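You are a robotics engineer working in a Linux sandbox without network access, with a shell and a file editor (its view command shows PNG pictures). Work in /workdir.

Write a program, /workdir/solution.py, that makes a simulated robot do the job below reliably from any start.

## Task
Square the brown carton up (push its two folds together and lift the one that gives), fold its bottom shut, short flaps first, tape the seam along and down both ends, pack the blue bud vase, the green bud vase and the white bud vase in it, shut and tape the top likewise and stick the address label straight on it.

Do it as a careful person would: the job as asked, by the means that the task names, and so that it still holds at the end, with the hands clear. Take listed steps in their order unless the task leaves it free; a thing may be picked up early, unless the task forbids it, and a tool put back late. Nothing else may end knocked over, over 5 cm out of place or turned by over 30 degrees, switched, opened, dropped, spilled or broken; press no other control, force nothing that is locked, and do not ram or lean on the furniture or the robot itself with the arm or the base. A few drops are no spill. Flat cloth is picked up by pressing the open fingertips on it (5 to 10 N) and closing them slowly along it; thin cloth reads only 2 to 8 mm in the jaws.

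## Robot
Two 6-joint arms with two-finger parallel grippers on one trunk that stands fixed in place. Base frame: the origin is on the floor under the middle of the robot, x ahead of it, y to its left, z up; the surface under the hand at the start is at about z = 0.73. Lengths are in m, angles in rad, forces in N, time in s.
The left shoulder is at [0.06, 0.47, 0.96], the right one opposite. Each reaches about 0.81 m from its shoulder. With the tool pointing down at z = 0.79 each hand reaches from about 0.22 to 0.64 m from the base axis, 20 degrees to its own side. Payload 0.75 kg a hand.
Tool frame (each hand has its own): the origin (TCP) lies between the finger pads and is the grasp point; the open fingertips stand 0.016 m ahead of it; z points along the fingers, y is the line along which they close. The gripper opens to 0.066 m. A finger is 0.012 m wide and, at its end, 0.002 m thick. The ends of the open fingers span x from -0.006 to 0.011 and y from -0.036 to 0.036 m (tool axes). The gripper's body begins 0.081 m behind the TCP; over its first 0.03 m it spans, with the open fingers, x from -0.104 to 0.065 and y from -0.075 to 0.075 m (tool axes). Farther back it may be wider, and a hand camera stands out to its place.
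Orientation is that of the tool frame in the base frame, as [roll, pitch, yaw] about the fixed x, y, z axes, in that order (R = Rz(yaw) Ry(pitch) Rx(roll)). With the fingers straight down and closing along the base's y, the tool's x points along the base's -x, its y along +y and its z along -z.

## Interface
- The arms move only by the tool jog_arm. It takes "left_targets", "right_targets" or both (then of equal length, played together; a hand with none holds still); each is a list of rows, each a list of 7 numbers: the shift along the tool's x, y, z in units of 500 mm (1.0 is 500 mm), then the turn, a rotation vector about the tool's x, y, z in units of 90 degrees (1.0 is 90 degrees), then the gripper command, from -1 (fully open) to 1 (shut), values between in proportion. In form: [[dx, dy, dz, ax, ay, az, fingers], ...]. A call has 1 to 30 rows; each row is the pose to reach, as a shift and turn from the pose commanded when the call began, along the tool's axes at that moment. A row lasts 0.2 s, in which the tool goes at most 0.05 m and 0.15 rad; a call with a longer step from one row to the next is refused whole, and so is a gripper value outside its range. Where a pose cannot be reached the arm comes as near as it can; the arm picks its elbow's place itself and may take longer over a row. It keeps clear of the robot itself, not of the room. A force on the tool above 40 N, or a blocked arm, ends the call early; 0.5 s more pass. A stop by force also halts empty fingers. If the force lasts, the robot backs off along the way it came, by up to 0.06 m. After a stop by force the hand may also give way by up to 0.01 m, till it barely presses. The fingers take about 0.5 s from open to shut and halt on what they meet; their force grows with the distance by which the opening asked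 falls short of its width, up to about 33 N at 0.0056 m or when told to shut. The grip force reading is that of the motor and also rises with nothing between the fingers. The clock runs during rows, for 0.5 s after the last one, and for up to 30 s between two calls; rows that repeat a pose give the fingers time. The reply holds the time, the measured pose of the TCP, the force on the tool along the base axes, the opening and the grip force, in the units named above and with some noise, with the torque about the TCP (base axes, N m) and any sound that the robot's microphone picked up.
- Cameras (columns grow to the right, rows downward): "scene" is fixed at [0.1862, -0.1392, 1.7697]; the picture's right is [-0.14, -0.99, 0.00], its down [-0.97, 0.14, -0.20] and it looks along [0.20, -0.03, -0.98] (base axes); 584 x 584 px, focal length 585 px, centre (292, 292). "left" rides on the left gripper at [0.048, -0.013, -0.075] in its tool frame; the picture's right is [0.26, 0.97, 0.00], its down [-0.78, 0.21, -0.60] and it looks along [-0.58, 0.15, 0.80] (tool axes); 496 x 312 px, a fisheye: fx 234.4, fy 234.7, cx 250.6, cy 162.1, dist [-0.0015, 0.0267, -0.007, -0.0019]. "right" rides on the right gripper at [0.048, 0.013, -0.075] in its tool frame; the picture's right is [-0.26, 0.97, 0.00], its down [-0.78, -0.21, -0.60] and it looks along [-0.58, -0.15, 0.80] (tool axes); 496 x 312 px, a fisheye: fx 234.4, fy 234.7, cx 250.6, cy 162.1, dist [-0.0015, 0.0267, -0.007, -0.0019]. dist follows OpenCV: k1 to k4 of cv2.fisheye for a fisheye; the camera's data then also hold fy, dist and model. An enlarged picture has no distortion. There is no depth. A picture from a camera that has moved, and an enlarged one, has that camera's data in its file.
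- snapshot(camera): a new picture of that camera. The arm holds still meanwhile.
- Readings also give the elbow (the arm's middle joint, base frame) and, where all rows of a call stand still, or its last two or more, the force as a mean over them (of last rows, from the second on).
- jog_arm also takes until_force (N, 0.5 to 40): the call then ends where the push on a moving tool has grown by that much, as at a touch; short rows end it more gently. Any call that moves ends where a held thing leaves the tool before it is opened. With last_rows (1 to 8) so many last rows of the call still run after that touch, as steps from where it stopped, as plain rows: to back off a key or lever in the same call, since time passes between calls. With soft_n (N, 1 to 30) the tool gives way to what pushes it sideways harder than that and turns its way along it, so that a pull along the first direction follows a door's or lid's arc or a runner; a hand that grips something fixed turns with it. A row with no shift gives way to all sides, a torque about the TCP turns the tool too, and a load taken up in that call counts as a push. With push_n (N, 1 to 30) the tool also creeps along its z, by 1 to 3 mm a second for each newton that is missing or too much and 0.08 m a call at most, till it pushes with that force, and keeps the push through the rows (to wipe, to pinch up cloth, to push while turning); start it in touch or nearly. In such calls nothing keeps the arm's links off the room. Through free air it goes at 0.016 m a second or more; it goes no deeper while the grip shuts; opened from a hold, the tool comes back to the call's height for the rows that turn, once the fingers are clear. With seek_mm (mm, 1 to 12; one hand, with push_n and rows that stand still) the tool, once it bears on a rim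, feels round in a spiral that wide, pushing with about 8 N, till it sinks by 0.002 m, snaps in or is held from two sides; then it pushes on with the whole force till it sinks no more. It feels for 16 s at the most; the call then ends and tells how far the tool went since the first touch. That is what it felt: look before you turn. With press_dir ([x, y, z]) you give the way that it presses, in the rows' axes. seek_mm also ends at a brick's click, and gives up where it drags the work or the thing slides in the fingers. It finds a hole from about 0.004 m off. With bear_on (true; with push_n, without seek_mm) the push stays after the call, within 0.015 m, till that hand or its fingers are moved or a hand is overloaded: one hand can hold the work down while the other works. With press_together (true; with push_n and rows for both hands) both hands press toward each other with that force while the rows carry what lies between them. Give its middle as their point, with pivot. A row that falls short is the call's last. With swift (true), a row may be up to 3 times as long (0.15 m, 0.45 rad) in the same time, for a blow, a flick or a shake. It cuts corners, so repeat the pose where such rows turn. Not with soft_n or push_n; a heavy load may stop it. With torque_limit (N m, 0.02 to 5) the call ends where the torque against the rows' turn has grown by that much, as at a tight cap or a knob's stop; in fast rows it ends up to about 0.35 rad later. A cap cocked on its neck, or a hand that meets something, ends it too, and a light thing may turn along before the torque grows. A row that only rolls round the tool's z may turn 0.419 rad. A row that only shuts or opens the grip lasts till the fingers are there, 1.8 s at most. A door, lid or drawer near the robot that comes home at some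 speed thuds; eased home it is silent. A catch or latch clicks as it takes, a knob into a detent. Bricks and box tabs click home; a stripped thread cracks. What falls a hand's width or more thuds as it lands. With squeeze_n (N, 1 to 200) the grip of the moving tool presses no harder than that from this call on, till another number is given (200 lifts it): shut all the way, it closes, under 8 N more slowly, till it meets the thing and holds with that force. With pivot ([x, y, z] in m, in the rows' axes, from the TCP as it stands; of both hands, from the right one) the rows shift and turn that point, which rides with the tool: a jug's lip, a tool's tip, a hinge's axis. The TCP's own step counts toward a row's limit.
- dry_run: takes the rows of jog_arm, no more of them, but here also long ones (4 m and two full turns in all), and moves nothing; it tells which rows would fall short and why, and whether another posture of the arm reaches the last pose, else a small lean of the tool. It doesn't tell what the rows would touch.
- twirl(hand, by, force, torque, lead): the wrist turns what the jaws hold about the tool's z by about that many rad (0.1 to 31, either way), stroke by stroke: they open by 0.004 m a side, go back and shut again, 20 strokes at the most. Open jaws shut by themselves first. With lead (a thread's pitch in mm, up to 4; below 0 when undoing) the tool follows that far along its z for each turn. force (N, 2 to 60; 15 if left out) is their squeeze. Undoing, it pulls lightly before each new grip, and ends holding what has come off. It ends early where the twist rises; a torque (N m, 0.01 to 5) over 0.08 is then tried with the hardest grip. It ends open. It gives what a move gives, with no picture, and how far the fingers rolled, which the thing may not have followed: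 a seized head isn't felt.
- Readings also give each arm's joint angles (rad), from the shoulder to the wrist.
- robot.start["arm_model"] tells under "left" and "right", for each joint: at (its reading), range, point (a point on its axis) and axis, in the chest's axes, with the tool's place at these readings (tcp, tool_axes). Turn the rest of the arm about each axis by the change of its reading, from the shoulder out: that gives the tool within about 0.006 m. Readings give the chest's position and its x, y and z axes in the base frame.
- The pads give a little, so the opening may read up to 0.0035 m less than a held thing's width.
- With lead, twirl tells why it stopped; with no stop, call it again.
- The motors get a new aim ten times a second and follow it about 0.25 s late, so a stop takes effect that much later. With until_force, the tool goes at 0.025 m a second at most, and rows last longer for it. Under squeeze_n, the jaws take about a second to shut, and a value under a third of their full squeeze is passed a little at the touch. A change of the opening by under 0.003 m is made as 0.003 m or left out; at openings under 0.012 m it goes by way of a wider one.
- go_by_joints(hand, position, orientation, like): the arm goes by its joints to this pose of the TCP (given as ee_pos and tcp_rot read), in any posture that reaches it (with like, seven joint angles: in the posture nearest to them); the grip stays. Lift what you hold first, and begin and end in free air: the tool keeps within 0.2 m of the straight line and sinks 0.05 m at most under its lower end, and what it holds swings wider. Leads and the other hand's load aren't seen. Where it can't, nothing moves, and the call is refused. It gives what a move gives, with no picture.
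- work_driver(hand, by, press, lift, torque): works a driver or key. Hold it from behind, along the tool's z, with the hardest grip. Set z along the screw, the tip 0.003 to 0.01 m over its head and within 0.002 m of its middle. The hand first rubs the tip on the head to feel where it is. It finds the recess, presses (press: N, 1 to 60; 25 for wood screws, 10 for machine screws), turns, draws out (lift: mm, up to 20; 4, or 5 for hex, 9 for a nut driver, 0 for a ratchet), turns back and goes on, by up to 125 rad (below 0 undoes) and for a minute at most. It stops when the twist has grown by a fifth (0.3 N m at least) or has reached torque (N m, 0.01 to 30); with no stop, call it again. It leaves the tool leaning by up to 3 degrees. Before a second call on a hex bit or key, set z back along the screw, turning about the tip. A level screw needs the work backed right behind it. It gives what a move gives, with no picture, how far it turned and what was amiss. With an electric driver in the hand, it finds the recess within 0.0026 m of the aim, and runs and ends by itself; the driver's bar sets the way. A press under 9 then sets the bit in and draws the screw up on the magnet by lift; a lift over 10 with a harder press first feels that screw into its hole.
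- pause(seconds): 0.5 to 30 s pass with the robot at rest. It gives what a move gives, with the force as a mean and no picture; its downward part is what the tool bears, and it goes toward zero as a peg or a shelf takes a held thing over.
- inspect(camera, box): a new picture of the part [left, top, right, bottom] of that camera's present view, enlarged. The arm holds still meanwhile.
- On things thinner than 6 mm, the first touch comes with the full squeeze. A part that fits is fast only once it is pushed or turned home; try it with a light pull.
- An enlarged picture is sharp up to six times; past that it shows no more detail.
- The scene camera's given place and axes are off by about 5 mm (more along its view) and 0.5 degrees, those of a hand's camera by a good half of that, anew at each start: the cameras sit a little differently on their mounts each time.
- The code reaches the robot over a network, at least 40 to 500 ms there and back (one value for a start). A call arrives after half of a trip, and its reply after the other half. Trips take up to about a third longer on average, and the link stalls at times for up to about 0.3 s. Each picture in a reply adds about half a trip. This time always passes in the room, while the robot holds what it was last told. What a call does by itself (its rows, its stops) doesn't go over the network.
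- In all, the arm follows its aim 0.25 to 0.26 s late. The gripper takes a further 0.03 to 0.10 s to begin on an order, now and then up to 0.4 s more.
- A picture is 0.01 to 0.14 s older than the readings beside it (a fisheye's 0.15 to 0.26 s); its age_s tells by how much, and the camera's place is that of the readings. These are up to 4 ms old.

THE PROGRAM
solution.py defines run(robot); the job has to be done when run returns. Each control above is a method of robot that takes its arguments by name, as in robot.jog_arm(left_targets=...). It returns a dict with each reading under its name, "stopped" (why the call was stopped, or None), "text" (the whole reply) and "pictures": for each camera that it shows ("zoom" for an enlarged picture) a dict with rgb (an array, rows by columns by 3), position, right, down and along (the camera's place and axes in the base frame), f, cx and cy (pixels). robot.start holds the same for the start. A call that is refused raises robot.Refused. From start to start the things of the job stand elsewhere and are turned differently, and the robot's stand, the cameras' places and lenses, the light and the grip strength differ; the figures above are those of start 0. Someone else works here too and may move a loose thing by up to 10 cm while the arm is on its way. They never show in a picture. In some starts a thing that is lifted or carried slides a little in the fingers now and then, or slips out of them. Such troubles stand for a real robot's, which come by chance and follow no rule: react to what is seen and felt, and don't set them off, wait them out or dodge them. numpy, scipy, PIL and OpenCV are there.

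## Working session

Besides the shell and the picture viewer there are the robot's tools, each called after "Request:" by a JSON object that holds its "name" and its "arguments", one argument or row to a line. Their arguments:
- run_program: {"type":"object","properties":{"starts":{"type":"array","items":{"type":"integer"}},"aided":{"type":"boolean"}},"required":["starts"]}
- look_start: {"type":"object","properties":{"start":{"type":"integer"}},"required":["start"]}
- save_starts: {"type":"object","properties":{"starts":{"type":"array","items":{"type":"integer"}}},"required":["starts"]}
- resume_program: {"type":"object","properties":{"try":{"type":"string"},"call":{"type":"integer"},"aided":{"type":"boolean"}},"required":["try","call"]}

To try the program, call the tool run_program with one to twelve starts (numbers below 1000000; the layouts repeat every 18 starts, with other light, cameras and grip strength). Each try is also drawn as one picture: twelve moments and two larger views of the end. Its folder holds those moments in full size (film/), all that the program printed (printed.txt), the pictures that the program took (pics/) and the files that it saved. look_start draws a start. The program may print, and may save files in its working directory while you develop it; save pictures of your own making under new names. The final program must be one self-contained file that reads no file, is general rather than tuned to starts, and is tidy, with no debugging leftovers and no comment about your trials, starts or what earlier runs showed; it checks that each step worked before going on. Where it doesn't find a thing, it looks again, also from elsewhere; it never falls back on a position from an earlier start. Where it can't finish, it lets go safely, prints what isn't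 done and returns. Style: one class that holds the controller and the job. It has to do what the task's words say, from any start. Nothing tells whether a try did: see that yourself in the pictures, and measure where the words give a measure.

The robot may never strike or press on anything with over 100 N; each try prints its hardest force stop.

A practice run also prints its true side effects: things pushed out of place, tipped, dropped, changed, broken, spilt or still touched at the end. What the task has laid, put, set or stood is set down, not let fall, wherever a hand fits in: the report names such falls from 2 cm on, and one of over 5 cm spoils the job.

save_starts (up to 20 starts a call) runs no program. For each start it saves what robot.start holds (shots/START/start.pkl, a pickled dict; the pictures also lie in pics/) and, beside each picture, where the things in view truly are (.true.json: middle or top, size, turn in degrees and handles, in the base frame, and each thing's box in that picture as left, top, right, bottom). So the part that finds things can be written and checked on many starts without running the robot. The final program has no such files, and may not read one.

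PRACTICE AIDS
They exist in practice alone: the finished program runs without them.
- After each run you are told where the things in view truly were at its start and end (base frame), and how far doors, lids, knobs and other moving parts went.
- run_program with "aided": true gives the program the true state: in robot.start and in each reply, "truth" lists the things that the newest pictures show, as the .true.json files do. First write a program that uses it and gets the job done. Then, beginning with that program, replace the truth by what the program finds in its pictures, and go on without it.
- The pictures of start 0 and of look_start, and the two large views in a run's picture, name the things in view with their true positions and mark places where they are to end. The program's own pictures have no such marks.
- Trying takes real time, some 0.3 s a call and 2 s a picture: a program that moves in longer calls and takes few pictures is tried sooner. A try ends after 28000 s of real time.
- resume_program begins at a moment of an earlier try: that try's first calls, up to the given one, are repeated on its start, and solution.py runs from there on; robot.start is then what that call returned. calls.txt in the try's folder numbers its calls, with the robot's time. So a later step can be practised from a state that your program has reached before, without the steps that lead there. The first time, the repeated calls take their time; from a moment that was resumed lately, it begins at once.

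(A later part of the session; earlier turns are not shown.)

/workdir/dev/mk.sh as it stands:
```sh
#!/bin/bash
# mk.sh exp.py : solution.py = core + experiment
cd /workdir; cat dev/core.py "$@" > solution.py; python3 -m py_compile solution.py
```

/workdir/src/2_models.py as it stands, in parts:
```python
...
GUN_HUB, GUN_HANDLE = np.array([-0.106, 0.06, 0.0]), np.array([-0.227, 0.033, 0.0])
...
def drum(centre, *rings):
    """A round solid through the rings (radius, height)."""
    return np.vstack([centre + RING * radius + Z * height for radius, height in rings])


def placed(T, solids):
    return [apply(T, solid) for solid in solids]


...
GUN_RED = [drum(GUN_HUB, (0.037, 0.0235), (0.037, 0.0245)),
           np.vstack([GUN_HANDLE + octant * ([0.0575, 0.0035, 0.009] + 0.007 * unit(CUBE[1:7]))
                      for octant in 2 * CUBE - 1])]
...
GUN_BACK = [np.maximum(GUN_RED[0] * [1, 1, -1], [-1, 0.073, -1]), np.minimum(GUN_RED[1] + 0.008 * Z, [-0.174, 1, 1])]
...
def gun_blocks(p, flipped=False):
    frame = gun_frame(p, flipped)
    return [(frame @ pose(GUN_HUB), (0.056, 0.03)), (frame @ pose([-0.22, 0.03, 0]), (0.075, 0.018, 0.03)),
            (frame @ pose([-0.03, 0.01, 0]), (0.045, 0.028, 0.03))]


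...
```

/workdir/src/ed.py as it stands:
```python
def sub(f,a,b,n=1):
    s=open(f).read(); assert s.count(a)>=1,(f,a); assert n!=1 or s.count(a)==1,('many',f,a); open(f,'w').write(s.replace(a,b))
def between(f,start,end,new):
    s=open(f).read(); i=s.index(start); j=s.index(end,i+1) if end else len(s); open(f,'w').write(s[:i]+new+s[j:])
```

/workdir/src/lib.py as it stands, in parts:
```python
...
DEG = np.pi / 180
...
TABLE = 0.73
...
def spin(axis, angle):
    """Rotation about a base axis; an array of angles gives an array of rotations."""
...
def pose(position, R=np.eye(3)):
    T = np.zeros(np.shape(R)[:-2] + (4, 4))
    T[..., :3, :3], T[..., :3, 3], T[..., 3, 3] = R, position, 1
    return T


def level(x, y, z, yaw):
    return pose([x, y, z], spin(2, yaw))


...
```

```bash
cd /workdir/src; sed -n 150,226p 3_vision.py; cat 6_control.py; sed -n 270,292p 5_moves.py
```

```text
def seek(views, tint, shape, guess, reach, turns, cell=0.004):
    """Tries a shape at every turn and place within reach of a guess (x, y, yaw, ...); gives the best and its score."""
    guess = np.asarray(guess, float)
    corners = np.vstack(shape(guess))
    height, band = corners[:, 2].mean(), max(3, round(0.02 / cell)) | 1
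    half = int((1.5 * norm(corners[:, :2] - guess[:2]).max() + 0.03) / cell)
    slack = int(reach / cell)
    axis = np.arange(-half - slack, half + slack + 1) * cell
    plane = np.stack(np.broadcast_arrays(guess[0] + axis, guess[1] + axis[:, None], height), axis=-1)
    images = [np.nan_to_num(2 * sample(view['maps'][tint], project(view, plane)) - 1) for view in views]
    best = (-np.inf, guess)
    for turn in turns:
        p = guess + turn * (np.arange(len(guess)) == 2)
        score, solids = 0, shape(p)
        for view, image in zip(views, images):
            inside = np.zeros((2 * half + 1, 2 * half + 1), np.uint8)
            for solid in solids:
                rays = solid - view['position']
                hit = view['position'] + rays * ((height - view['position'][2]) / np.minimum(rays[:, 2:], -0.02))
                cells = np.round((hit[:, :2] - guess[:2]) / cell + half).astype(np.int32)
                cv2.fillConvexPoly(inside, cv2.convexHull(cells), 1)
            kernel = np.ones((band, band))
            core, around = inside.astype(np.float32), (cv2.dilate(inside, kernel) - inside).astype(np.float32)
            core -= 0.7 * cv2.erode(inside, kernel)
            template = core / core.sum() - around / max(around.sum(), 1)
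            score = score + cv2.matchTemplate(image, template, cv2.TM_CCORR) / 2
        _, top, _, spot = cv2.minMaxLoc(score / len(views))
        if top > best[0]:
            p[:2] += (np.array(spot) - slack) * cell
            best = (top, p)
    return best[1], best[0]


def changed(before, after, blocks):
    """The share of the blocks' tops that looks different in two views."""
    square = grid(*[np.linspace(-0.7, 0.7, 6)] * 2, [1])
    points = np.vstack([apply(T, square * np.take(half, [0, -2, -1])) for T, half in blocks])
    return np.mean(norm(np.log(colours_at(before, points) / colours_at(after, points))) > 0.2)


def seen_mean(values):
    """Each row's mean over the values that were in view; NaN where under a third were."""
    seen = np.isfinite(values).sum(axis=1)
    return np.where(3 * seen >= values.shape[1], np.nansum(values, axis=1) / np.maximum(seen, 1), np.nan)


def seek_vase(views, colour, centre, reach, height, cell=0.003):
    """Tries a vase at every place within reach: glaze with the brown sleeve round it. Gives its foot or None."""
    axis = np.arange(-reach, reach + cell / 2, cell)
    feet = grid(centre[0] + axis, centre[1] + axis, [0])
    feet[:, 2] = height(feet)
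    glaze = np.vstack([RING[::4] * 0.017 + 0.036 * Z, RING[2::4] * 0.01 + 0.044 * Z])
    scores = []
    for view in views:
        facing = RING[RING @ unit((view['position'] - centre) * [1, 1, 0]) > -0.2]
        sleeve = np.vstack([facing * 0.026 + 0.022 * Z, facing[::2] * 0.0265 + 0.012 * Z])
        inner, outer, brown = (seen_mean(sample(view['maps'][tint], project(view, feet[:, None] + spots)))
                               for tint, spots in ((colour, glaze), (colour, sleeve), ('brown', sleeve)))
        scores.append((inner - outer) * (0.3 + 0.7 * brown))
    scores = np.nansum(scores, axis=0) / np.maximum(np.isfinite(scores).sum(axis=0), min(2, len(views)))
    x, y, z = feet[scores.argmax()]
    spot, share, _ = refine(views, colour, lambda p: vase_shape([*p, z], colour), [x, y], [0.01, 0.01], (0.005, 0.003))
    return np.array([*spot, z]) if scores.max() > 0.55 and share > 0.2 else None


def vase_below(view, foot):
    """Finds a vase close below a hand by its round edges: throat, lip and sleeve. Gives its foot or None."""
    edges = ((0.005, 0.0605), (0.0085, 0.07), (0.0115, 0.07), (0.0255, 0.03))
    rings = [np.vstack([RING * (radius + side) + height * Z for radius, height in edges]) for side in (-0.0008, 0.0008)]
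    for cell in (0.001, 0.0002):
        feet = foot + cell * grid(range(-18, 19), range(-18, 19), [0])
        inner, outer = (np.log(colours_at(view, np.vstack(feet[:, None] + ring))) for ring in rings)
        scores = np.nan_to_num(np.minimum(norm(inner - outer), 0.4)).reshape(len(feet), -1).mean(axis=1)
        foot = feet[scores.argmax()]
    return foot if scores.max() > 0.2 else None


# ---------------------------------------------------------------- controller and job

class Trouble(Exception):
    """A step did not go as planned."""


# What an arm was last told: the joint readings aimed at, the way each joint last ran, the push and the pose sent.
Order = namedtuple('Order', 'aim sense push sent')
COLOURS = ('blue', 'green', 'white')
# The angles that the short and the long flaps may have: open, sprung back or shut.
FLAP_STATES = ((0, 0), (55, 0), (86, 0), (88, 55), (90, 90))
BOARD_SLIDE = 0.04
NO_PUSH = np.zeros(3)
# What a hand holds: its name, mass, centre of weight and outer points, and the hand's pose in that thing's frame.
Load = namedtuple('Load', 'name mass centre points grasp')
NO_LOAD = Load(None, 0.0, np.zeros(3), np.zeros((0, 3)), np.eye(4))


class Packer:
    def __init__(self, robot):
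        self.robot = robot
        self.q, self.opening, self.heard = {}, {}, []
        self.read(robot.start)
        self.errors = np.zeros(len(ERROR_SPREAD))
        self.order = {side: Order(q, np.zeros(6), NO_PUSH, forward(side, q)) for side, q in self.q.items()}
        self.leads = {side: np.zeros((2, 6)) for side in SIDES}
        self.grip = {side: WIDE for side in SIDES}
        self.load = {side: NO_LOAD for side in SIDES}
        self.whites = {camera: [] for camera in ERRORS}
        self.scene = None
        self.blocks = {'robot': BODY, 'easel': [EASEL], 'unknown': [UNKNOWN]}
        self.sightings, self.places, self.vases, self.slots = [], [], {}, list(SLOTS)
        self.tube = self.box = self.board = self.board_home = self.label = self.gun = self.edge = self.site = None
        self.watched = self.floors = self.peeling = self.gun_home = self.fallen = None
        self.lifted = self.upright = self.stands = self.flipped = self.retrying = False

    # ------------------------------------------------------------ moving

    def read(self, reply):
        for side in SIDES:
            self.q[side] = np.delete(np.array(reply[side + '_joint angles'], float), 2)
            self.opening[side] = reply[side + '_opening']
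        self.heard += re.findall(r'heard:.*', reply['text'])
        return reply

    def offsets(self, side):
        return self.errors[ERRORS[side]][:6]

    def at(self, side):
        return forward(side, self.q[side] + self.offsets(side))

    def goal(self, side):
        return forward(side, self.order[side].aim + self.offsets(side))

    def next_order(self, side, last, aim, push):
        """The order that brings the soft joints to an aim, against their friction, the weights and a push."""
        sense = np.clip(last.sense + (aim - last.aim) / 0.002, -1, 1)
        sag, bend = (give(side, aim, force, self.load[side][1:3]) for force in (NO_PUSH, push))
        friction = sense * (JOINT_FRICTION + LOAD_FRICTION * np.abs(sag))
        lead = (self.leads[side][0] * (1 - sense) + self.leads[side][1] * (1 + sense)) / 2
        sent = np.clip(aim + bend + friction + lead, JOINT_LOW + 0.01, JOINT_HIGH - 0.01)
        return Order(aim, sense, push, forward(side, sent))

    def learn(self, side, run):
        """Corrects the leads of the joints that have just run through free air."""
        miss = np.clip(self.order[side].aim - self.q[side], -0.008, 0.008)
        self.leads[side] += 0.6 * miss * np.array([run < -0.005, run > 0.005])

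    def send_by_joints(self, side, order):
        reply = self.read(self.robot.go_by_joints(
            hand=side, position=order.sent[:3, 3].tolist(), like=np.insert(order.aim, 2, 0).tolist(),
            orientation=Rotation.from_matrix(order.sent[:3, :3]).as_euler('xyz').tolist()))
        self.order[side] = order
        return reply

    def resume(self):
        """After a stop the robot has dropped its commands, so both arms take up their orders again."""
        for side in SIDES:
            self.send_by_joints(side, self.order[side])

    def check_loads(self, reply):
        """Halts when a thing has slipped. It counts as gone unless the shutting fingers have caught it again."""
        for side, load in self.load.items():
            slipped = f'({side} hand): the held thing left' in reply['text'] and self.grip[side] == 0
            if slipped or load.mass and self.opening[side] < 0.008:
                self.load[side], self.fallen = NO_LOAD, apply(self.at(side), load.centre)
                self.order[side] = self.next_order(side, self.order[side], self.q[side], NO_PUSH)
                self.resume()
                self.play({side: [self.order[side]] * 5})
                if load.mass and self.opening[side] > 0.008:
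                    self.load[side] = load
                raise Trouble(f'the {side} hand has lost its hold')

    @staticmethod
    def as_row(step, opening):
        return np.r_[step[:3, 3] / 0.5, rotation_vector(step[:3, :3]) / (90 * DEG), 1 - 2 * opening / WIDE].tolist()

    def play(self, orders, grips=(), **options):
        """Plays equally long lists of orders as rows, and goes on once after a stop."""
        done, stops, count = 0, 0, len(next(iter(orders.values())))
        before = dict(self.grip)
        self.grip.update(grips)
        openings = {side: np.linspace(before[side], self.grip[side], count + 1)[1:] for side in orders}
        while done < count:
            rows = {}
            for side in orders:
                steps = [inverse(self.order[side].sent) @ order.sent for order in orders[side][done:done + 30]]
                rows[side + '_targets'] = list(map(self.as_row, steps, openings[side][done:]))
            reply = self.read(self.robot.jog_arm(**rows, **options))
            short = re.search(r'out of reach.*?row (\d+)', reply['text'])
            row = short or re.search(r'in row (\d+)', reply['text'])
            played = max(int(row.group(1)) - 3 if row else 0, 0) if short or reply['stopped'] else 30
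            done = min(done + played, count)
            if played:
                self.order.update({side: orders[side][done - 1] for side in orders})
            self.check_loads(reply)
            if short or reply['stopped']:
                stops += 1
                self.resume()
            if short:
                wider = 0.006 * ('body' in reply['text'])
                self.blocks['robot'] = [(T, half + wider) for T, half in self.blocks['robot']]
                raise Trouble('an arm fell short of a pose')
            if stops > 1:
                raise Trouble('an arm was stopped: ' + str(reply['stopped']))

    def glide(self, step=0.03, grips=(), free=False, **paths):
        """Moves the hands in step along straight lines through poses, each alone or paired with a push."""
        paths = {side: path if isinstance(path, list) else [path] for side, path in paths.items()}
        poses, pushes = {side: [self.goal(side)] for side in paths}, {side: [self.order[side].push] for side in paths}
        for k in range(max(map(len, paths.values()))):
            ends = {side: split(path[min(k, len(path) - 1)]) for side, path in paths.items()}
            count = 1 + int(max(max(*np.divide(apart(poses[side][-1], T), (step, 0.1)),
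                                    norm(push - pushes[side][-1]) / 5)
                                for side, (T, push) in ends.items()))
            for side, (T, push) in ends.items():
                poses[side] += between(poses[side][-1], T, count)
                pushes[side] += list(np.linspace(pushes[side][-1], push, count + 1)[1:])
        orders = {}
        for side in paths:
            offsets = self.offsets(side)
            qs = follow(side, self.order[side].aim + offsets, [within_reach(side, T) for T in poses[side][1:]])
            if qs is None or np.any(qs - offsets < JOINT_LOW - 0.1) or np.any(qs - offsets > JOINT_HIGH + 0.1):
                raise Trouble(f'the {side} arm cannot reach a pose')
            orders[side] = [self.order[side]]
            for q, push in zip(qs, pushes[side][1:]):
                orders[side].append(self.next_order(side, orders[side][-1], q - offsets, push))
        self.play(self.in_short_rows(orders), grips)
        for side in paths if free else ():
            self.learn(side, orders[side][-1].aim - orders[side][max(-4, -len(orders[side]))].aim)

    @staticmethod
    def in_short_rows(orders):
        """The orders after the first, with more between them wherever a row would be too long."""
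        rows = {side: [] for side in orders}
        for k in range(1, len(next(iter(orders.values())))):
            steps = [(*apart(way[k - 1].sent, way[k].sent), np.abs(way[k].aim - way[k - 1].aim).max())
                     for way in orders.values()]
            count = 1 + int(np.divide(steps, (0.048, 0.145, 0.16)).max())
            for side, way in orders.items():
                rows[side] += [way[k]._replace(sent=T) for T in between(way[k - 1].sent, way[k].sent, count)]
        return rows

    def settle(self, step=0.03, grips=(), **paths):
        """Glides through free air and learns from where the joints come to rest."""
        self.glide(step, grips, True, **paths)

    def fingers(self, side, opening, squeeze=200):
        """Opens or shuts a hand, and waits till shutting fingers have come to rest."""
        self.grip[side] = opening
        self.play({side: [self.order[side]] * 2}, squeeze_n=squeeze)
        before = np.inf
        while not opening and 0.001 < self.opening[side] < before - 0.0005:
            before = self.opening[side]
            self.wait(0.5)

    def hold(self, side, name, mass, centre, points, grasp):
        """Notes that a hand holds a thing, whose centre of weight and outer points are given in its own frame."""
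        self.load[side] = Load(name, mass, apply(inverse(grasp), centre), apply(inverse(grasp), points), grasp)
        self.blocks.pop(name, None)

    def let_go(self, side, opening):
        self.load[side] = NO_LOAD
        with suppress(Trouble):
            self.glide(**{side: self.goal(side)})
        self.fingers(side, opening)

    def wait(self, seconds):
        self.read(self.robot.pause(seconds=seconds))

    def obstacles(self, without=()):
        return [block for name, blocks in self.blocks.items() if name not in without for block in blocks]

    def clearances(self, side, qs):
        """Distance of an arm from each obstacle and from the other arm (rows), for postures (columns)."""
        points = np.vstack([hand_points(side, self.grip[side]), self.load[side].points])
        both = [qs if each == side else self.order[each].aim[None] + self.offsets(each) for each in SIDES]
        return np.vstack([room(side, qs, self.obstacles() + [TABLE_BLOCK], points), arm_gap(*both) + 0.01])

    def route(self, side, start, end):
        """Postures to pass on the way to the end, so that the arm comes no nearer to anything than it must."""
        needed = np.minimum(self.clearances(side, np.array([start, end])).min(axis=1), 0.025)

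        def slack(stations):
            qs = np.vstack([np.linspace(a, b, 3 + int(np.abs(b - a).max() / 0.06))
                            for a, b in zip([start] + stations, stations)])
            return (self.clearances(side, qs).min(axis=1) - needed).min()

        def lifted(q, angle):
            return [np.maximum(q - angle * np.eye(6)[1], JOINT_LOW + 0.1)] if angle else []

        lifts = sorted(itertools.product((0, 0.15, 0.35, 0.6), repeat=2), key=sum)
        best = (-np.inf, None)
        for middle, (first, last) in itertools.product(([], [PARK[side]]), lifts):
            stations = lifted(start, first) + middle + lifted(end, last) + [end]
            best = max(best, (slack(stations), stations), key=lambda pair: pair[0])
            if best[0] > -0.002:
                break
        if best[0] < -0.015:
            raise Trouble(f'the {side} arm finds no free way')
        return best[1]

    def trace(self, side, q):
        """Glides gently to a posture along the way that the joints take."""
        start = self.order[side].aim + self.offsets(side)
        qs = np.linspace(start, q, 2 + int(np.abs(q - start).max() / 0.09))
        self.settle(0.04, **{side: list(forward(side, qs[1:]))})

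    def swing(self, side, q, halvings=3):
        """Goes straight by the joints to a posture, in shorter stretches where it is far or the robot refuses."""
        last, reply = self.order[side], None
        if np.abs(q - last.aim).max() < 2.6:
            with suppress(self.robot.Refused):
                reply = self.send_by_joints(side, self.next_order(side, last, q - self.offsets(side), NO_PUSH))
                self.check_loads(reply)
        if reply is None and halvings:
            for stop in ((last.aim + self.offsets(side) + q) / 2, q):
                self.swing(side, stop, halvings - 1)
        elif reply is None:
            self.trace(side, q)
        elif reply['stopped']:
            self.order[side] = last
            self.resume()
            raise Trouble(f'the {side} arm was stopped on its way')
        else:
            self.learn(side, self.order[side].aim - last.aim)

    def ferry(self, side, q):
        """Carries a load to a posture. Rows are gentler, but only the joints' way leads through a straight wrist."""
        bends = self.order[side].aim[4], q[4]
        if np.prod(bends) > 0 and np.abs(bends).min() > 0.1:
            self.trace(side, q)
        if np.abs(self.q[side] + self.offsets(side) - q).max() > 0.15:
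            self.swing(side, q)

    def travel(self, side, q, opening=None):
        if opening is not None and opening != self.grip[side]:
            self.fingers(side, opening)
        for station in self.route(side, self.order[side].aim + self.offsets(side), q):
            (self.ferry if self.load[side].mass else self.swing)(side, station)

    def reach(self, side, poses, opening=None):
        """Travels to the first of some poses, in the posture that suits all of them."""
        qs = easiest(side, [within_reach(side, T) for T in filled(poses)])
        if ease(qs) < -0.12:
            raise Trouble(f'the {side} arm cannot reach the work')
        self.travel(side, qs[0], opening)

    def park(self, *sides):
        for side in sides or SIDES:
            self.travel(side, PARK[side] + self.offsets(side))

    # ------------------------------------------------------------ looking

    def developed(self, picture, camera):
        """A picture as a view, with its camera as it was given."""
        view = dict(picture, camera=camera, q=self.q.get(camera))
        view.update({name: np.array(picture[name], float) for name in ('position', 'right', 'down', 'along')})
        whites = self.whites[camera]
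        white = table_colour(view) if len(whites) < (1 if camera == 'scene' else 5) else None
        whites += [] if white is None else [white]
        view['maps'] = tint_maps(view['rgb'], np.median(whites, axis=0) if whites else np.ones(3))
        return view

    def snapshot(self, camera):
        if camera != 'scene':
            self.wait(0.5)
        return self.developed(self.robot.snapshot(camera=camera)['pictures'][camera], camera)

    def zoom(self, centre, half):
        """The scene camera's enlarged view of so much round a point."""
        size = np.array(self.scene['rgb'].shape[1::-1])
        span = min(half * self.scene['f'] / norm(centre - self.scene['position']), size.min() / 2)
        middle = np.clip(project(self.scene, np.asarray(centre)), span, size - span)
        box = [int(v) for v in (*(middle - span), *(middle + span))]
        return self.developed(self.robot.inspect(camera='scene', box=box)['pictures']['zoom'], 'scene')

    def true(self, *views):
        return [corrected(view, self.errors) for view in views]

    def tour(self, side, target, distance, count, pitches=(40, 55, 70, 85), facing=Z, cone=66):
        """Yields a hand's views of a point, from the nearest good posture on through postures far from each other."""
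        qs = viewpoints(side, np.asarray(target), distance, pitches)
        if len(qs):
            sights = unit(apply(forward(side, qs), MOUNT[side][None])[:, 0] - target)
            qs = qs[(self.clearances(side, qs).min(axis=0) > 0.035) & (sights @ facing > np.cos(cone * DEG))]
        weights = np.array([2, 2, 2, 1, 1.5, 0.6])
        gaps = norm((qs - self.q[side]) * weights) if len(qs) else []
        for k in range(min(count, len(qs))):
            q = qs[np.argmax(gaps) if k else np.argmin(gaps)]
            gaps = np.minimum(gaps if k else np.inf, norm((qs - q) * weights))
            self.travel(side, q, None if self.load[side].name else WIDE)
            yield self.snapshot(side)

    hand = pinching(hinge, flap * np.pi / 2, 90 - box[4 + flap] / DEG, roll, skew)
    way = [standing(place, upright) @ hand for place in np.linspace(box[:3], site, 6)]
    return [raised(way[0], 0.06), *way, raised(way[-1], 0.06)]


GUN_GRASP, GUN_OPENING = pose([-0.185, 0.0335, -0.009], tool(0, 51, 180)), 0.053
GUN_POINTS = np.vstack([drum(GUN_HUB, (0.055, -0.028), (0.055, 0.028))[::2],
                        grid((0.012, -0.03), (-0.012, 0.03), (-0.028, 0.028)),
                        grid((-0.2, -0.25, -0.3), (0.022, 0.045), (-0.015, 0.015))])
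# Where the roller's axis is when it touches an end wall or the top.
ROLLER_OUT, ROLLER_UP = HALF_L + CARD + 0.012, CARD / 2 + 0.012
# The heights at which to try sticking the tape on an end wall: for its end, and just under the edge.
LEG_STARTS = (-0.039, -0.038, -0.037, -0.033, -0.028, -0.024)
LEG_TOPS = (-0.012, -0.012, -0.015, -0.009, -0.012, -0.019, -0.024)
LEG_MIDDLE, LEG_ENDS = -0.03, (-0.042, -0.04, -0.042, -0.04, -0.036, -0.03)


def gun_at(x, height, degrees, y=0.0):
    """The upright gun, its roller so high above the long hinges and its handle so far above the way ahead."""
    nose = -np.cos(degrees * DEG) * X - np.sin(degrees * DEG) * Z
    return pose([x, y, LONG_H + height], np.column_stack([nose, np.cross(Y, nose), Y]))
```

```bash
cd /workdir/src; cp -r ../src ../src_bak15; grep -n "flipped" *_*.py | grep -v "^t" | cut -c1-150; sed -n '/^def leeway/,/^def best_site/p' 5_moves.py; grep -n -A12 "^def tool\|^def above\|^def spare\|^def best_of" 1_base.py 5_moves.py | cut -d- -f3- | head -70; ls ../runs | grep "^14[3-6]\|^15[3-5]"; grep -l "hang (" ../runs/*/log.txt
```

```text
1_base.py:269:    flipped = np.ptp(np.sign(qs[:, 4])) > 0
1_base.py:271:               -0.1 if flipped else np.abs(qs[:, 4]).min() - 0.08)
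2_models.py:94:def gun_frame(p, flipped=False):
2_models.py:95:    return level(p[0], p[1], GUN_Z, p[2]) @ pose(0 * Z, spin(0, np.pi * flipped))
2_models.py:98:def gun_shape(p, flipped=False):
2_models.py:99:    return placed(gun_frame(p, flipped), GUN_BACK if flipped else GUN_RED)
2_models.py:126:def gun_blocks(p, flipped=False):
2_models.py:127:    frame = gun_frame(p, flipped)
5_moves.py:298:def hanging_way(place, flipped, pitch, roll):
5_moves.py:300:    low, high = (gun_frame(place, flipped) @ on_handle(-each if flipped else each, roll) for each in (pitch, 90))
5_moves.py:301:    return [raised(low, 0.1), raised(low, 0.04), raised(low, -0.005 if flipped else 0.003), raised(low, 0.12),
6_control.py:35:        self.lifted = self.upright = self.stands = self.flipped = self.retrying = False
7_find.py:96:            shapes = [partial(gun_shape, flipped=flipped) for flipped in faces]
7_find.py:109:        self.gun, self.flipped = self.search_table('the tape gun', 'right', [*centre[:2], GUN_Z], 0.36, fit)
7_find.py:110:        self.blocks['gun'] = gun_blocks(self.gun, self.flipped)
7_find.py:111:        self.fallen = apply(gun_frame(self.gun, self.flipped), (GUN_HUB + GUN_HANDLE) / 2)
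8_stages.py:246:        view, shape = self.true(self.snapshot('right')), partial(gun_shape, flipped=self.flipped)
8_stages.py:249:        return share > 0.5 - 0.15 * self.flipped and hits > 8
8_stages.py:255:        return self.flipped or strayed and leeway('right', way, GUN_OPENING, self.obstacles(['gun'])) < 0.005
8_stages.py:261:            yield leeway('right', filled(hanging_way(self.gun, self.flipped, *hold)), WIDE, blocks)
8_stages.py:270:        way = hanging_way(self.gun, self.flipped, *hold)
def leeway(side, poses, opening, blocks):
    """How much an arm has to spare along poses, among the blocks and in its joints (a radian counts as 0.1 m)."""
    qs = easiest(side, poses)
    if qs is None:
        return -1.0
    return min(0.1 * ease(qs), room(side, qs, blocks, hand_points(side, opening)).min())


def best_of(candidates, margins):
    """The candidate whose least margin is the greatest, and that margin."""
    best = (None, -np.inf)
    for candidate in candidates:
        least = np.inf
        for margin in margins(candidate):
            least = min(least, margin)
            if least <= best[1]:
                break
        else:
            best = (candidate, least)
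    return best


# Squaring. The floor frame lies on the table under the lower long wall; x runs from the left fold to the right one.

def floor_frame(place):
    skew = place[3] if len(place) > 3 else FLAT_SKEW
    return level(*(place[:2] - HALF_W * np.cos(skew) * toward(place[2])[:2]), TABLE, place[2])


def skewed(place, skew):
    """The place (x, y, yaw, skew) that a lying carton has when it is opened so far."""
    return np.array([*apply(floor_frame(place), HALF_W * np.cos(skew) * X)[:2], place[2], skew])


def backstop(roll, u, height, pitch=56):
    """The shut left hand behind the left fold."""
    return tip_at([u, 0, height], tool(0, pitch, roll), 0.002)


def backstop_way(G, roll):
    return [G @ backstop(roll, *spot)
            for spot in ((-0.112, 0.1), (-0.115, 0), (-0.1, 0), (-0.106, 0.011, 46), (-0.125, 0.1))]


def lifter(u, height, pitch=72):
    """The open right hand with its lower fingertip at the right fold."""
    return tip_at([u, 0, height], tool(np.pi, pitch, 90), 0.002, -WIDE / 2)


def raising(degrees, pitch=72):
    """The right hand on the arc that the right fold takes as the carton opens."""
    radius = 2 * HALF_W - np.interp(degrees, [2, 20], [0, 0.001])
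    height = np.interp(degrees, [2, 20], [0.005, CARD]) + radius * np.sin(degrees * DEG)
    return lifter(0.0985 + radius * np.cos(degrees * DEG), height, pitch)


def bending(degrees, gap=0.0):
    """Past square the fold would bite the finger in it, so the other finger goes on, on the upper wall."""
    spot = [0.033 + 2 * HALF_W * np.cos(degrees * DEG), 0, 2 * CARD + 2 * HALF_W * np.sin(degrees * DEG) + gap]
    return tip_at(spot, tool(np.pi, 96, 90), 0.002, WIDE / 2)


def raising_push(degrees):
    """The push on that fold: against the creases, and along the wall so that the carton neither tips nor slides off."""
    c, s = np.cos(degrees * DEG), np.sin(degrees * DEG)
    across = np.interp(degrees, [2, 25, 70, 128, 135], [0, 3, 5, 6, 8])
    along = np.interp(degrees, [2, 6, 25, 45, 75, 88, 100, 120], [9, 16, 15, 11, 7, 22, 22, 9])
    return across * np.array([-s, 0, c]) - along * np.array([c, 0, s])


def holding(roll, degrees):
    """The left hand's pose and push while the carton opens; it leans back to keep clear of the rising wall."""
    part = np.interp(degrees, [50, 90], [0, 1])
    return (backstop(roll, -0.1015 - 0.003 * part, 0.002 + 0.009 * part, 56 - 10 * part), np.array([4, 0, -1]))


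def dragging(place, height):
    """The open right hand upright on the flat carton."""
    return level(*place[:2], TABLE, place[2]) @ tip_at([0.025, 0, height], tool(np.pi / 2, 90))


def dragging_way(place, site):
    """That hand's poses and pushes. The carton turns with it only while it slides, so it also runs in small circles."""
    parts = np.linspace(0, 1, 13 + int(abs(site[2] - place[2]) / (1.3 * DEG)))[:, None]
    phase = np.arange(len(parts))[:, None] * np.pi / 4
    radius = min(0.007, 0.05 * abs(site[2] - place[2])) * np.minimum(1, np.minimum(phase, phase[::-1]) / np.pi)
    places = place + np.minimum(1.15 * parts, 1) * (site - place) + radius * (np.cos(phase) * X + np.sin(phase) * Y)
    pulls = 2.5 * unit(np.diff(places, axis=0) * [1, 1, 0])
    return [(dragging(spot, 0.0095), pull - 6 * Z) for spot, pull in zip(places[1:], pulls)]


def pushing_way(board, turn, distance, pitch, roll):
    """The open right hand's poses to slide the board along one of its axes: down before it (three), along, and away."""
    way = toward(board[2] + turn * np.pi / 2)
    edge, R = [*board[:2], TABLE + 0.009] - way * BOARD_HALF[turn % 2], tool(bearing(way), pitch, roll)
    spots = ((-0.02, 0.07), (-0.015, 0.02), (-0.012, 0), (distance, 0), (distance - 0.01, 0.003), (-0.005, 0.09))
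    return [tip_at(edge + way * along + up * Z, R, 0.007 if roll else -0.001) for along, up in spots]


def plan_push(flat, board, distance, fixed, vases):
    """The best way (turn, pitch, roll) to slide the board so far to the left, and the margin that squaring then has."""
    def margins(push):
        poses = pushing_way(board, push[0], distance, *push[1:])
        yield 0.015 - 0.0001 * abs(push[1] - 58) - 0.00001 * push[2]
        yield leeway('right', poses, WIDE, fixed)
        yield leeway('right', poses[:3], WIDE, vases)

    best = (None, -np.inf)
    for turn in range(4):
        slide = distance * toward(board[2] + turn * np.pi / 2)
        slid = [(shifted(T, slide), half) for T, half in board_blocks(board) + vases]
        if slide[1] > 0.4 * distance and spare(apply(slid[0][0], BOARD_POINTS), fixed) > 0.005:
            push, margin = best_of(itertools.product([turn], (58, 50, 65, 72), (0, 180)), margins)
            if margin > 0.002:
                best = max(best, (push, plan_squaring(flat, fixed + slid)[1]), key=lambda pair: pair[1])
    return best


def pinching(hinge, heading, pitch, roll=-90, skew=0):
    """The right hand on a long flap that points toward it. Askew, the hand turns in its pads' plane."""
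    R = tool(heading, pitch, roll)
    return tip_at(hinge - R[:, 2] * 0.022, R @ spin(1, skew * DEG), 0)


def standing_way(tube, frame, roll, skew, pitch):
    """That hand's poses to the lying carton's upper flap (four), on till the carton stands in a frame, and away."""
    hinge = apply(lying(*tube), [HALF_W * np.cos(tube[3]), HALF_W * np.sin(tube[3]) + CARD / 2, LONG_H])
    end = apply(frame, [0, -HALF_W - CARD / 2, LONG_H - 0.0005])
    heading, turned, top = tube[2] + np.pi / 2, bearing(-frame[:3, 1]), max(end[2], 0.86) + 0.073
    back = 0.05 * toward(heading)
    spots = [(hinge + offset, heading, pitch) for offset in (0.06 * Z - back, -0.008 * Z - back, -0.008 * Z, 0 * Z)]
    spots += [([*hinge[:2], top], heading, 70), ([*end[:2], top], turned, 97), (end, turned, 95),
              (end + 0.09 * Z, turned, 85)]
    return [pinching(*spot, roll, skew) for spot in spots]


OPENING_POSES = [lifter(0.255, 0), *map(raising, (20, 45, 70, 90)), *map(bending, (90, 112, 135))]
FLAT_POINTS = grid(np.linspace(-0.165, 0.165, 12), np.linspace(-0.114, 0.114, 9), [0.006])
BOARD_POINTS = grid(*[np.linspace(-1, 1, 11)] * 2, [0]) * BOARD_HALF
LEFT_WALL = grid(np.linspace(0, 0.13, 8), np.linspace(-0.112, 0.112, 11), [0])
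LEANING_POINTS = np.vstack(LEFT_WALL @ spin(1, np.arange(92, 137, 11) * DEG)) + [-0.103, 0, 0]


def squaring_margins(place, site, blocks):
    """Yields the margins (m) of dragging the flat carton from its place to a site and of squaring it there."""
    G = floor_frame(site)
    yield 0.03 - 0.01 * norm(site[:2] - place[:2]) - 0.002 * abs(site[2] - place[2])
    flat = apply(level(*site[:2], TABLE, site[2]), FLAT_POINTS)
    yield min(flat[:, 0].min() - 0.2, apply(G, [[-0.115, 0, 0], [0.25, 0, 0]])[:, 0].min() - 0.28)
    yield spare(np.vstack([flat, apply(G, LEANING_POINTS)]), blocks)
    yield max(leeway('left', backstop_way(G, roll), 0, blocks) for roll in (-90, 90))
    yield leeway('right', [G @ T for T in OPENING_POSES], WIDE, blocks)
    hinge, heading = apply(G, [0, -LONG_H, 0.135]), site[2] + np.pi / 2
    yield leeway('right', [pinching(hinge - toward(heading) * back, heading, 30) for back in (0.05, 0)], WIDE, blocks)
    way = [spare(apply(level(*p[:2], TABLE, p[2]), FLAT_POINTS), blocks) for p in np.linspace(place, site, 6)]
    yield min(way) if min(way) < way[0] - 0.002 else np.inf


def best_site(ranges, favourite, margins):
1_base.py:91:def above(side, waypoint, height):
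    """The pose from which a hand comes down to a waypoint: higher, and a little nearer to its shoulder."""
    T = split(waypoint)[0]
    return shifted(T, height * (Z + 0.3 * unit((SHOULDER[side] - T[:3, 3]) * [1, 1, 0])))


def twist(vector):
    """The pose for a shift and a rotation vector."""
    return pose(vector[:3], Rotation.from_rotvec(vector[3:]).as_matrix())


def rotation_vector(R):
    return Rotation.from_matrix(R).as_rotvec()

1_base.py:147:def tool(heading, pitch, roll=0.0):
    """Orientation of a tool that points to a heading, pitch degrees below level; at roll 0 its camera is under it."""
    return spin(2, heading) @ spin(1, (90 + pitch) * DEG) @ spin(2, roll * DEG)


def tip_at(point, R, x=0.003, y=0.0):
    """Tool pose that brings the spot (x, y) of the fingers' end to a point."""
    return pose(np.asarray(point) - R @ [x, y, TIP], R)


def tip_of(T, x=0.003, y=0.0):
    return apply(T, [x, y, TIP])


5_moves.py:28:def spare(points, blocks):
    return min(block_distance(block, points).min() for block in blocks)


def leeway(side, poses, opening, blocks):
    """How much an arm has to spare along poses, among the blocks and in its joints (a radian counts as 0.1 m)."""
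    qs = easiest(side, poses)
    if qs is None:
        return -1.0
    return min(0.1 * ease(qs), room(side, qs, blocks, hand_points(side, opening)).min())


5_moves.py:40:def best_of(candidates, margins):
    """The candidate whose least margin is the greatest, and that margin."""
    best = (None, -np.inf)
    for candidate in candidates:
        least = np.inf
        for margin in margins(candidate):
            least = min(least, margin)
            if least <= best[1]:
                break
        else:
            best = (candidate, least)
    return best

143_start4051
143_start4052
143_start4053
143_start4054
143_start4056
143_start4057
144_start4048
145_start4048
146_start4048
153_start4070
153_start4071
153_start4072
153_start4073
153_start4074
153_start4075
154_start1
154_start12
154_start5
154_start9
155_start4076
155_start4077
155_start4078
155_start4079
155_start4080
155_start4081
../runs/145_start4048/log.txt
../runs/146_start4048/log.txt
../runs/155_start4076/log.txt
```

```bash
cd /workdir/src; python3 - <<'EOF'
from ed import *
between('2_models.py','def gun_frame(p, flipped=False):','GLAZE = ','''GUN_ROLL = drum(GUN_HUB, (0.055, -0.024), (0.055, 0.024))
# The ways the gun can lie: red side up or down, or on edge on its roll or its roller. With each: its frame over the
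# table, and what shows of its red parts and of its roll. Its plate hides most of a hub that is not on top.
Lie = namedtuple('Lie', 'frame red roll')
GUN_LIES = [Lie(pose(0.029 * Z), GUN_RED, GUN_ROLL),
            Lie(pose(0.029 * Z, spin(0, np.pi)), GUN_BACK, np.maximum(GUN_ROLL, [-1, 0.073, -1])),
            Lie(pose(0.152 * Z, spin(1, -23 * DEG) @ spin(0, -np.pi / 2)), GUN_RED[1:], GUN_ROLL),
            Lie(pose(0.012 * Z, spin(1, -7 * DEG) @ spin(0, np.pi / 2)), GUN_RED[1:], GUN_ROLL)]
FACE_UP, FACE_DOWN, ON_ROLL, ON_ROLLER = range(4)


def gun_frame(p, lie=FACE_UP):
    return level(p[0], p[1], TABLE, p[2]) @ GUN_LIES[lie].frame


def gun_shape(p, lie=FACE_UP):
    return placed(gun_frame(p, lie), GUN_LIES[lie].red)


def roll_shape(p, lie):
    return placed(gun_frame(p, lie), [GUN_LIES[lie].roll])


''')
sub('2_models.py','''def gun_blocks(p, flipped=False):
    frame = gun_frame(p, flipped)''','''def gun_blocks(p, lie=FACE_UP):
    frame = gun_frame(p, lie)''')
EOF
sed -n 84,118p 2_models.py; cat mk.sh; grep -n "gun fit\|hang (\|gun near\|TROUBLE" ../runs/14[456]_start4048/log.txt | cut -c1-150 | head -40; ls -la ../runs/14[3456]_start40{48,54} 2>/dev/null | grep -v "m[0-9]*.pkl" | head -50
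```

```text
# The red parts of the tape gun. Its frame lies in the roller, x toward the nose, z out of the hub.
GUN_RED = [drum(GUN_HUB, (0.037, 0.0235), (0.037, 0.0245)),
           np.vstack([GUN_HANDLE + octant * ([0.0575, 0.0035, 0.009] + 0.007 * unit(CUBE[1:7]))
                      for octant in 2 * CUBE - 1])]
# Where it lies the wrong way up, its plate hides most of the hub, and the handle sinks to the table.
GUN_BACK = [np.maximum(GUN_RED[0] * [1, 1, -1], [-1, 0.073, -1]), np.minimum(GUN_RED[1] + 0.008 * Z, [-0.174, 1, 1])]


GUN_ROLL = drum(GUN_HUB, (0.055, -0.024), (0.055, 0.024))
# The ways the gun can lie: red side up or down, or on edge on its roll or its roller. With each: its frame over the
# table, and what shows of its red parts and of its roll. Its plate hides most of a hub that is not on top.
Lie = namedtuple('Lie', 'frame red roll')
GUN_LIES = [Lie(pose(0.029 * Z), GUN_RED, GUN_ROLL),
            Lie(pose(0.029 * Z, spin(0, np.pi)), GUN_BACK, np.maximum(GUN_ROLL, [-1, 0.073, -1])),
            Lie(pose(0.152 * Z, spin(1, -23 * DEG) @ spin(0, -np.pi / 2)), GUN_RED[1:], GUN_ROLL),
            Lie(pose(0.012 * Z, spin(1, -7 * DEG) @ spin(0, np.pi / 2)), GUN_RED[1:], GUN_ROLL)]
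FACE_UP, FACE_DOWN, ON_ROLL, ON_ROLLER = range(4)


def gun_frame(p, lie=FACE_UP):
    return level(p[0], p[1], TABLE, p[2]) @ GUN_LIES[lie].frame


def gun_shape(p, lie=FACE_UP):
    return placed(gun_frame(p, lie), GUN_LIES[lie].red)


def roll_shape(p, lie):
    return placed(gun_frame(p, lie), [GUN_LIES[lie].roll])


GLAZE = [drum(0 * Z, (0.0215, 0.025), (0.0232, 0.032), (0.0208, 0.042), (0.0143, 0.051), (0.008, 0.056)),
         drum(0 * Z, (0.0088, 0.056), (0.0088, 0.064)), drum(0 * Z, (0.0112, 0.0685), (0.0112, 0.07))]
#!/bin/bash
# mk.sh [dev file]: builds solution.py (final when no argument)
cd /workdir/src; cat [0-9]_*.py > lib.py
if [ -n "$1" ]; then cat lib.py dev.py "$1" > ../solution.py; else cat lib.py main.py | grep -v '# dev$' > ../solution.py; fi
python3 -m py_compile ../solution.py
../runs/145_start4048/log.txt:2:   gun fit 2 [ 0.593 -0.458  2.926] [0.29, 0.49] 0.664179104477612 89
../runs/145_start4048/log.txt:3:   gun fit 2 [ 0.592 -0.458  3.078] [0.27, 0.48] 0.624113475177305 88
../runs/145_start4048/log.txt:4:   gun fit 2 [ 0.594 -0.457  3.335] [0.24, 0.43] 0.5531914893617021 78
../runs/145_start4048/log.txt:5:   hang (88, 180) 0.015523923287242784
../runs/145_start4048/log.txt:6:   gun near 0.7428571428571429 52
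../runs/145_start4048/log.txt:8:   gun fit 2 [ 0.584 -0.523  3.692] [0.71, 0.4] 0.8228571428571428 144
../runs/145_start4048/log.txt:10:   gun near 1.0 60
../runs/145_start4048/log.txt:14:   gun fit 2 [ 0.598 -0.508  7.731] [0.74] 0.9190751445086706 159
../runs/145_start4048/log.txt:15:   gun fit 2 [ 0.598 -0.507  7.833] [0.56, 0.31] 0.7816091954022989 136
../runs/145_start4048/log.txt:16:   hang (88, 0) 0.03
../runs/145_start4048/log.txt:17:   gun near 0.9302325581395349 80
../runs/145_start4048/log.txt:21:   gun fit 2 [   0.405   -0.695 -128.557] [0.35, 0.59] 0.7943262411347518 112
../runs/145_start4048/log.txt:22:   gun fit 2 [   0.405   -0.695 -128.541] [0.35, 0.63] 0.8085106382978723 114
../runs/145_start4048/log.txt:23:   gun fit 2 [   0.406   -0.696 -128.246] [0.33, 0.52] 0.6453900709219859 91
../runs/145_start4048/log.txt:24:   hang (88, 0) 0.013133428306180573
../runs/145_start4048/log.txt:25:   gun near 1.0 32
../runs/145_start4048/log.txt:27:   gun fit 2 [ 0.578 -0.508  8.08 ] [0.63, 0.33] 0.8933333333333333 134
../runs/145_start4048/log.txt:29:   gun near 1.0 61
../runs/145_start4048/log.txt:33:   gun fit 2 [ 0.601 -0.508  4.174] [0.76] 0.884393063583815 153
../runs/145_start4048/log.txt:34:   gun fit 2 [ 0.601 -0.508  4.209] [0.58, 0.29] 0.764367816091954 133
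../runs/145_start4048/log.txt:35:   hang (88, 0) 0.03
../runs/145_start4048/log.txt:36:   gun near 0.9302325581395349 80
../runs/145_start4048/log.txt:40:   gun fit 2 [  0.318  -0.548 169.355] [0.66, 0.44] 0.7616279069767442 131
../runs/145_start4048/log.txt:41:   gun fit 2 [  0.318  -0.548 169.467] [0.62, 0.44] 0.7790697674418605 134
../runs/145_start4048/log.txt:42:   gun fit 2 [  0.316  -0.551 170.228] [0.45, 0.4] 0.5523255813953488 95
../runs/145_start4048/log.txt:43:   hang (88, 0) -1.0
../runs/146_start4048/log.txt:2:   gun fit 2 [ 0.593 -0.458  2.889] [0.28, 0.48] 0.6567164179104478 88
../runs/146_start4048/log.txt:3:   gun fit 2 [ 0.593 -0.458  2.973] [0.27, 0.47] 0.6126760563380281 87
../runs/146_start4048/log.txt:4:   gun fit 2 [ 0.594 -0.451  4.777] [0.23, 0.43] 0.49645390070921985 70
../runs/146_start4048/log.txt:5:   hang (88, 180) 0.014252638407243437
../runs/146_start4048/log.txt:6:   gun near 0.6956521739130435 48
../runs/146_start4048/log.txt:7:   gun fit 2 [ 0.592 -0.526  3.164] [0.67, 0.39] 0.84 147
../runs/146_start4048/log.txt:9:   gun near 1.0 61
../runs/146_start4048/log.txt:13:   gun fit 2 [ 0.596 -0.512  7.336] [0.73] 0.9075144508670521 157
../runs/146_start4048/log.txt:14:   gun fit 2 [ 0.596 -0.512  7.381] [0.55, 0.29] 0.7701149425287356 134
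../runs/146_start4048/log.txt:15:   hang (88, 0) 0.03
../runs/146_start4048/log.txt:16:   gun near 0.9186046511627907 79
../runs/146_start4048/log.txt:20:   gun fit 2 [   0.391   -0.707 -128.161] [0.35, 0.58] 0.8085106382978723 114
../runs/146_start4048/log.txt:21:   gun fit 2 [   0.39    -0.707 -128.322] [0.33, 0.64] 0.8439716312056738 119
../runs/146_start4048/log.txt:22:   gun fit 2 [   0.391   -0.708 -127.986] [0.33, 0.53] 0.6549295774647887 93
../runs/143_start4054:
total 1280
drwxr-xr-x   4 agent agent    4096 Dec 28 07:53 .
drwxr-xr-x 255 agent agent   12288 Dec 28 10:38 ..
-rw-r--r--   1 agent agent   14441 Jan  1  1970 calls.txt
drwxr-xr-x   2 agent agent    4096 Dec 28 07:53 film
-rw-r--r--   1 agent agent 1126947 Jan  1  1970 film.png
drwxr-xr-x   2 agent agent   12288 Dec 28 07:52 pics
-rw-r--r--   1 agent agent     568 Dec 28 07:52 printed.txt
-rw-r--r--   1 agent agent  122906 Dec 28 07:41 solution.py

../runs/144_start4048:
total 39744
drwxr-xr-x   4 agent agent     4096 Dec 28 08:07 .
drwxr-xr-x 255 agent agent    12288 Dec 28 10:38 ..
-rw-r--r--   1 agent agent     2643 Jan  1  1970 calls.txt
drwxr-xr-x   2 agent agent     4096 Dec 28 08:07 film
-rw-r--r--   1 agent agent  1174461 Jan  1  1970 film.png
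-rw-r--r--   1 agent agent 25400302 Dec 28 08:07 flipped.pkl
-rw-r--r--   1 agent agent     1193 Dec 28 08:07 log.txt
drwxr-xr-x   2 agent agent     4096 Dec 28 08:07 pics
-rw-r--r--   1 agent agent     1163 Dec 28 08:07 printed.txt
-rw-r--r--   1 agent agent    18077 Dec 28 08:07 shots.pkl
-rw-r--r--   1 agent agent 13919828 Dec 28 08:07 shots.stream
-rw-r--r--   1 agent agent   138491 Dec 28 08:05 solution.py

../runs/145_start4048:
total 35920
drwxr-xr-x   4 agent agent     4096 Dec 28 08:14 .
drwxr-xr-x 255 agent agent    12288 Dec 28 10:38 ..
-rw-r--r--   1 agent agent     6941 Jan  1  1970 calls.txt
drwxr-xr-x   2 agent agent     4096 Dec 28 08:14 film
-rw-r--r--   1 agent agent  1114880 Jan  1  1970 film.png
-rw-r--r--   1 agent agent     3326 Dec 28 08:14 log.txt
drwxr-xr-x   2 agent agent     4096 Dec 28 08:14 pics
-rw-r--r--   1 agent agent      927 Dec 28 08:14 printed.txt
-rw-r--r--   1 agent agent    61891 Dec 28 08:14 shots.pkl
-rw-r--r--   1 agent agent 35411814 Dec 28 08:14 shots.stream
-rw-r--r--   1 agent agent   141541 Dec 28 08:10 solution.py

../runs/146_start4048:
total 50904
drwxr-xr-x   4 agent agent     4096 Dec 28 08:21 .
drwxr-xr-x 255 agent agent    12288 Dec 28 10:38 ..
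-rw-r--r--   1 agent agent     8918 Jan  1  1970 calls.txt
drwxr-xr-x   2 agent agent     4096 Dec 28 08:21 film
-rw-r--r--   1 agent agent  1102352 Jan  1  1970 film.png
-rw-r--r--   1 agent agent     4753 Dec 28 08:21 log.txt
drwxr-xr-x   2 agent agent     4096 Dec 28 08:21 pics
-rw-r--r--   1 agent agent     1109 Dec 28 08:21 printed.txt
```

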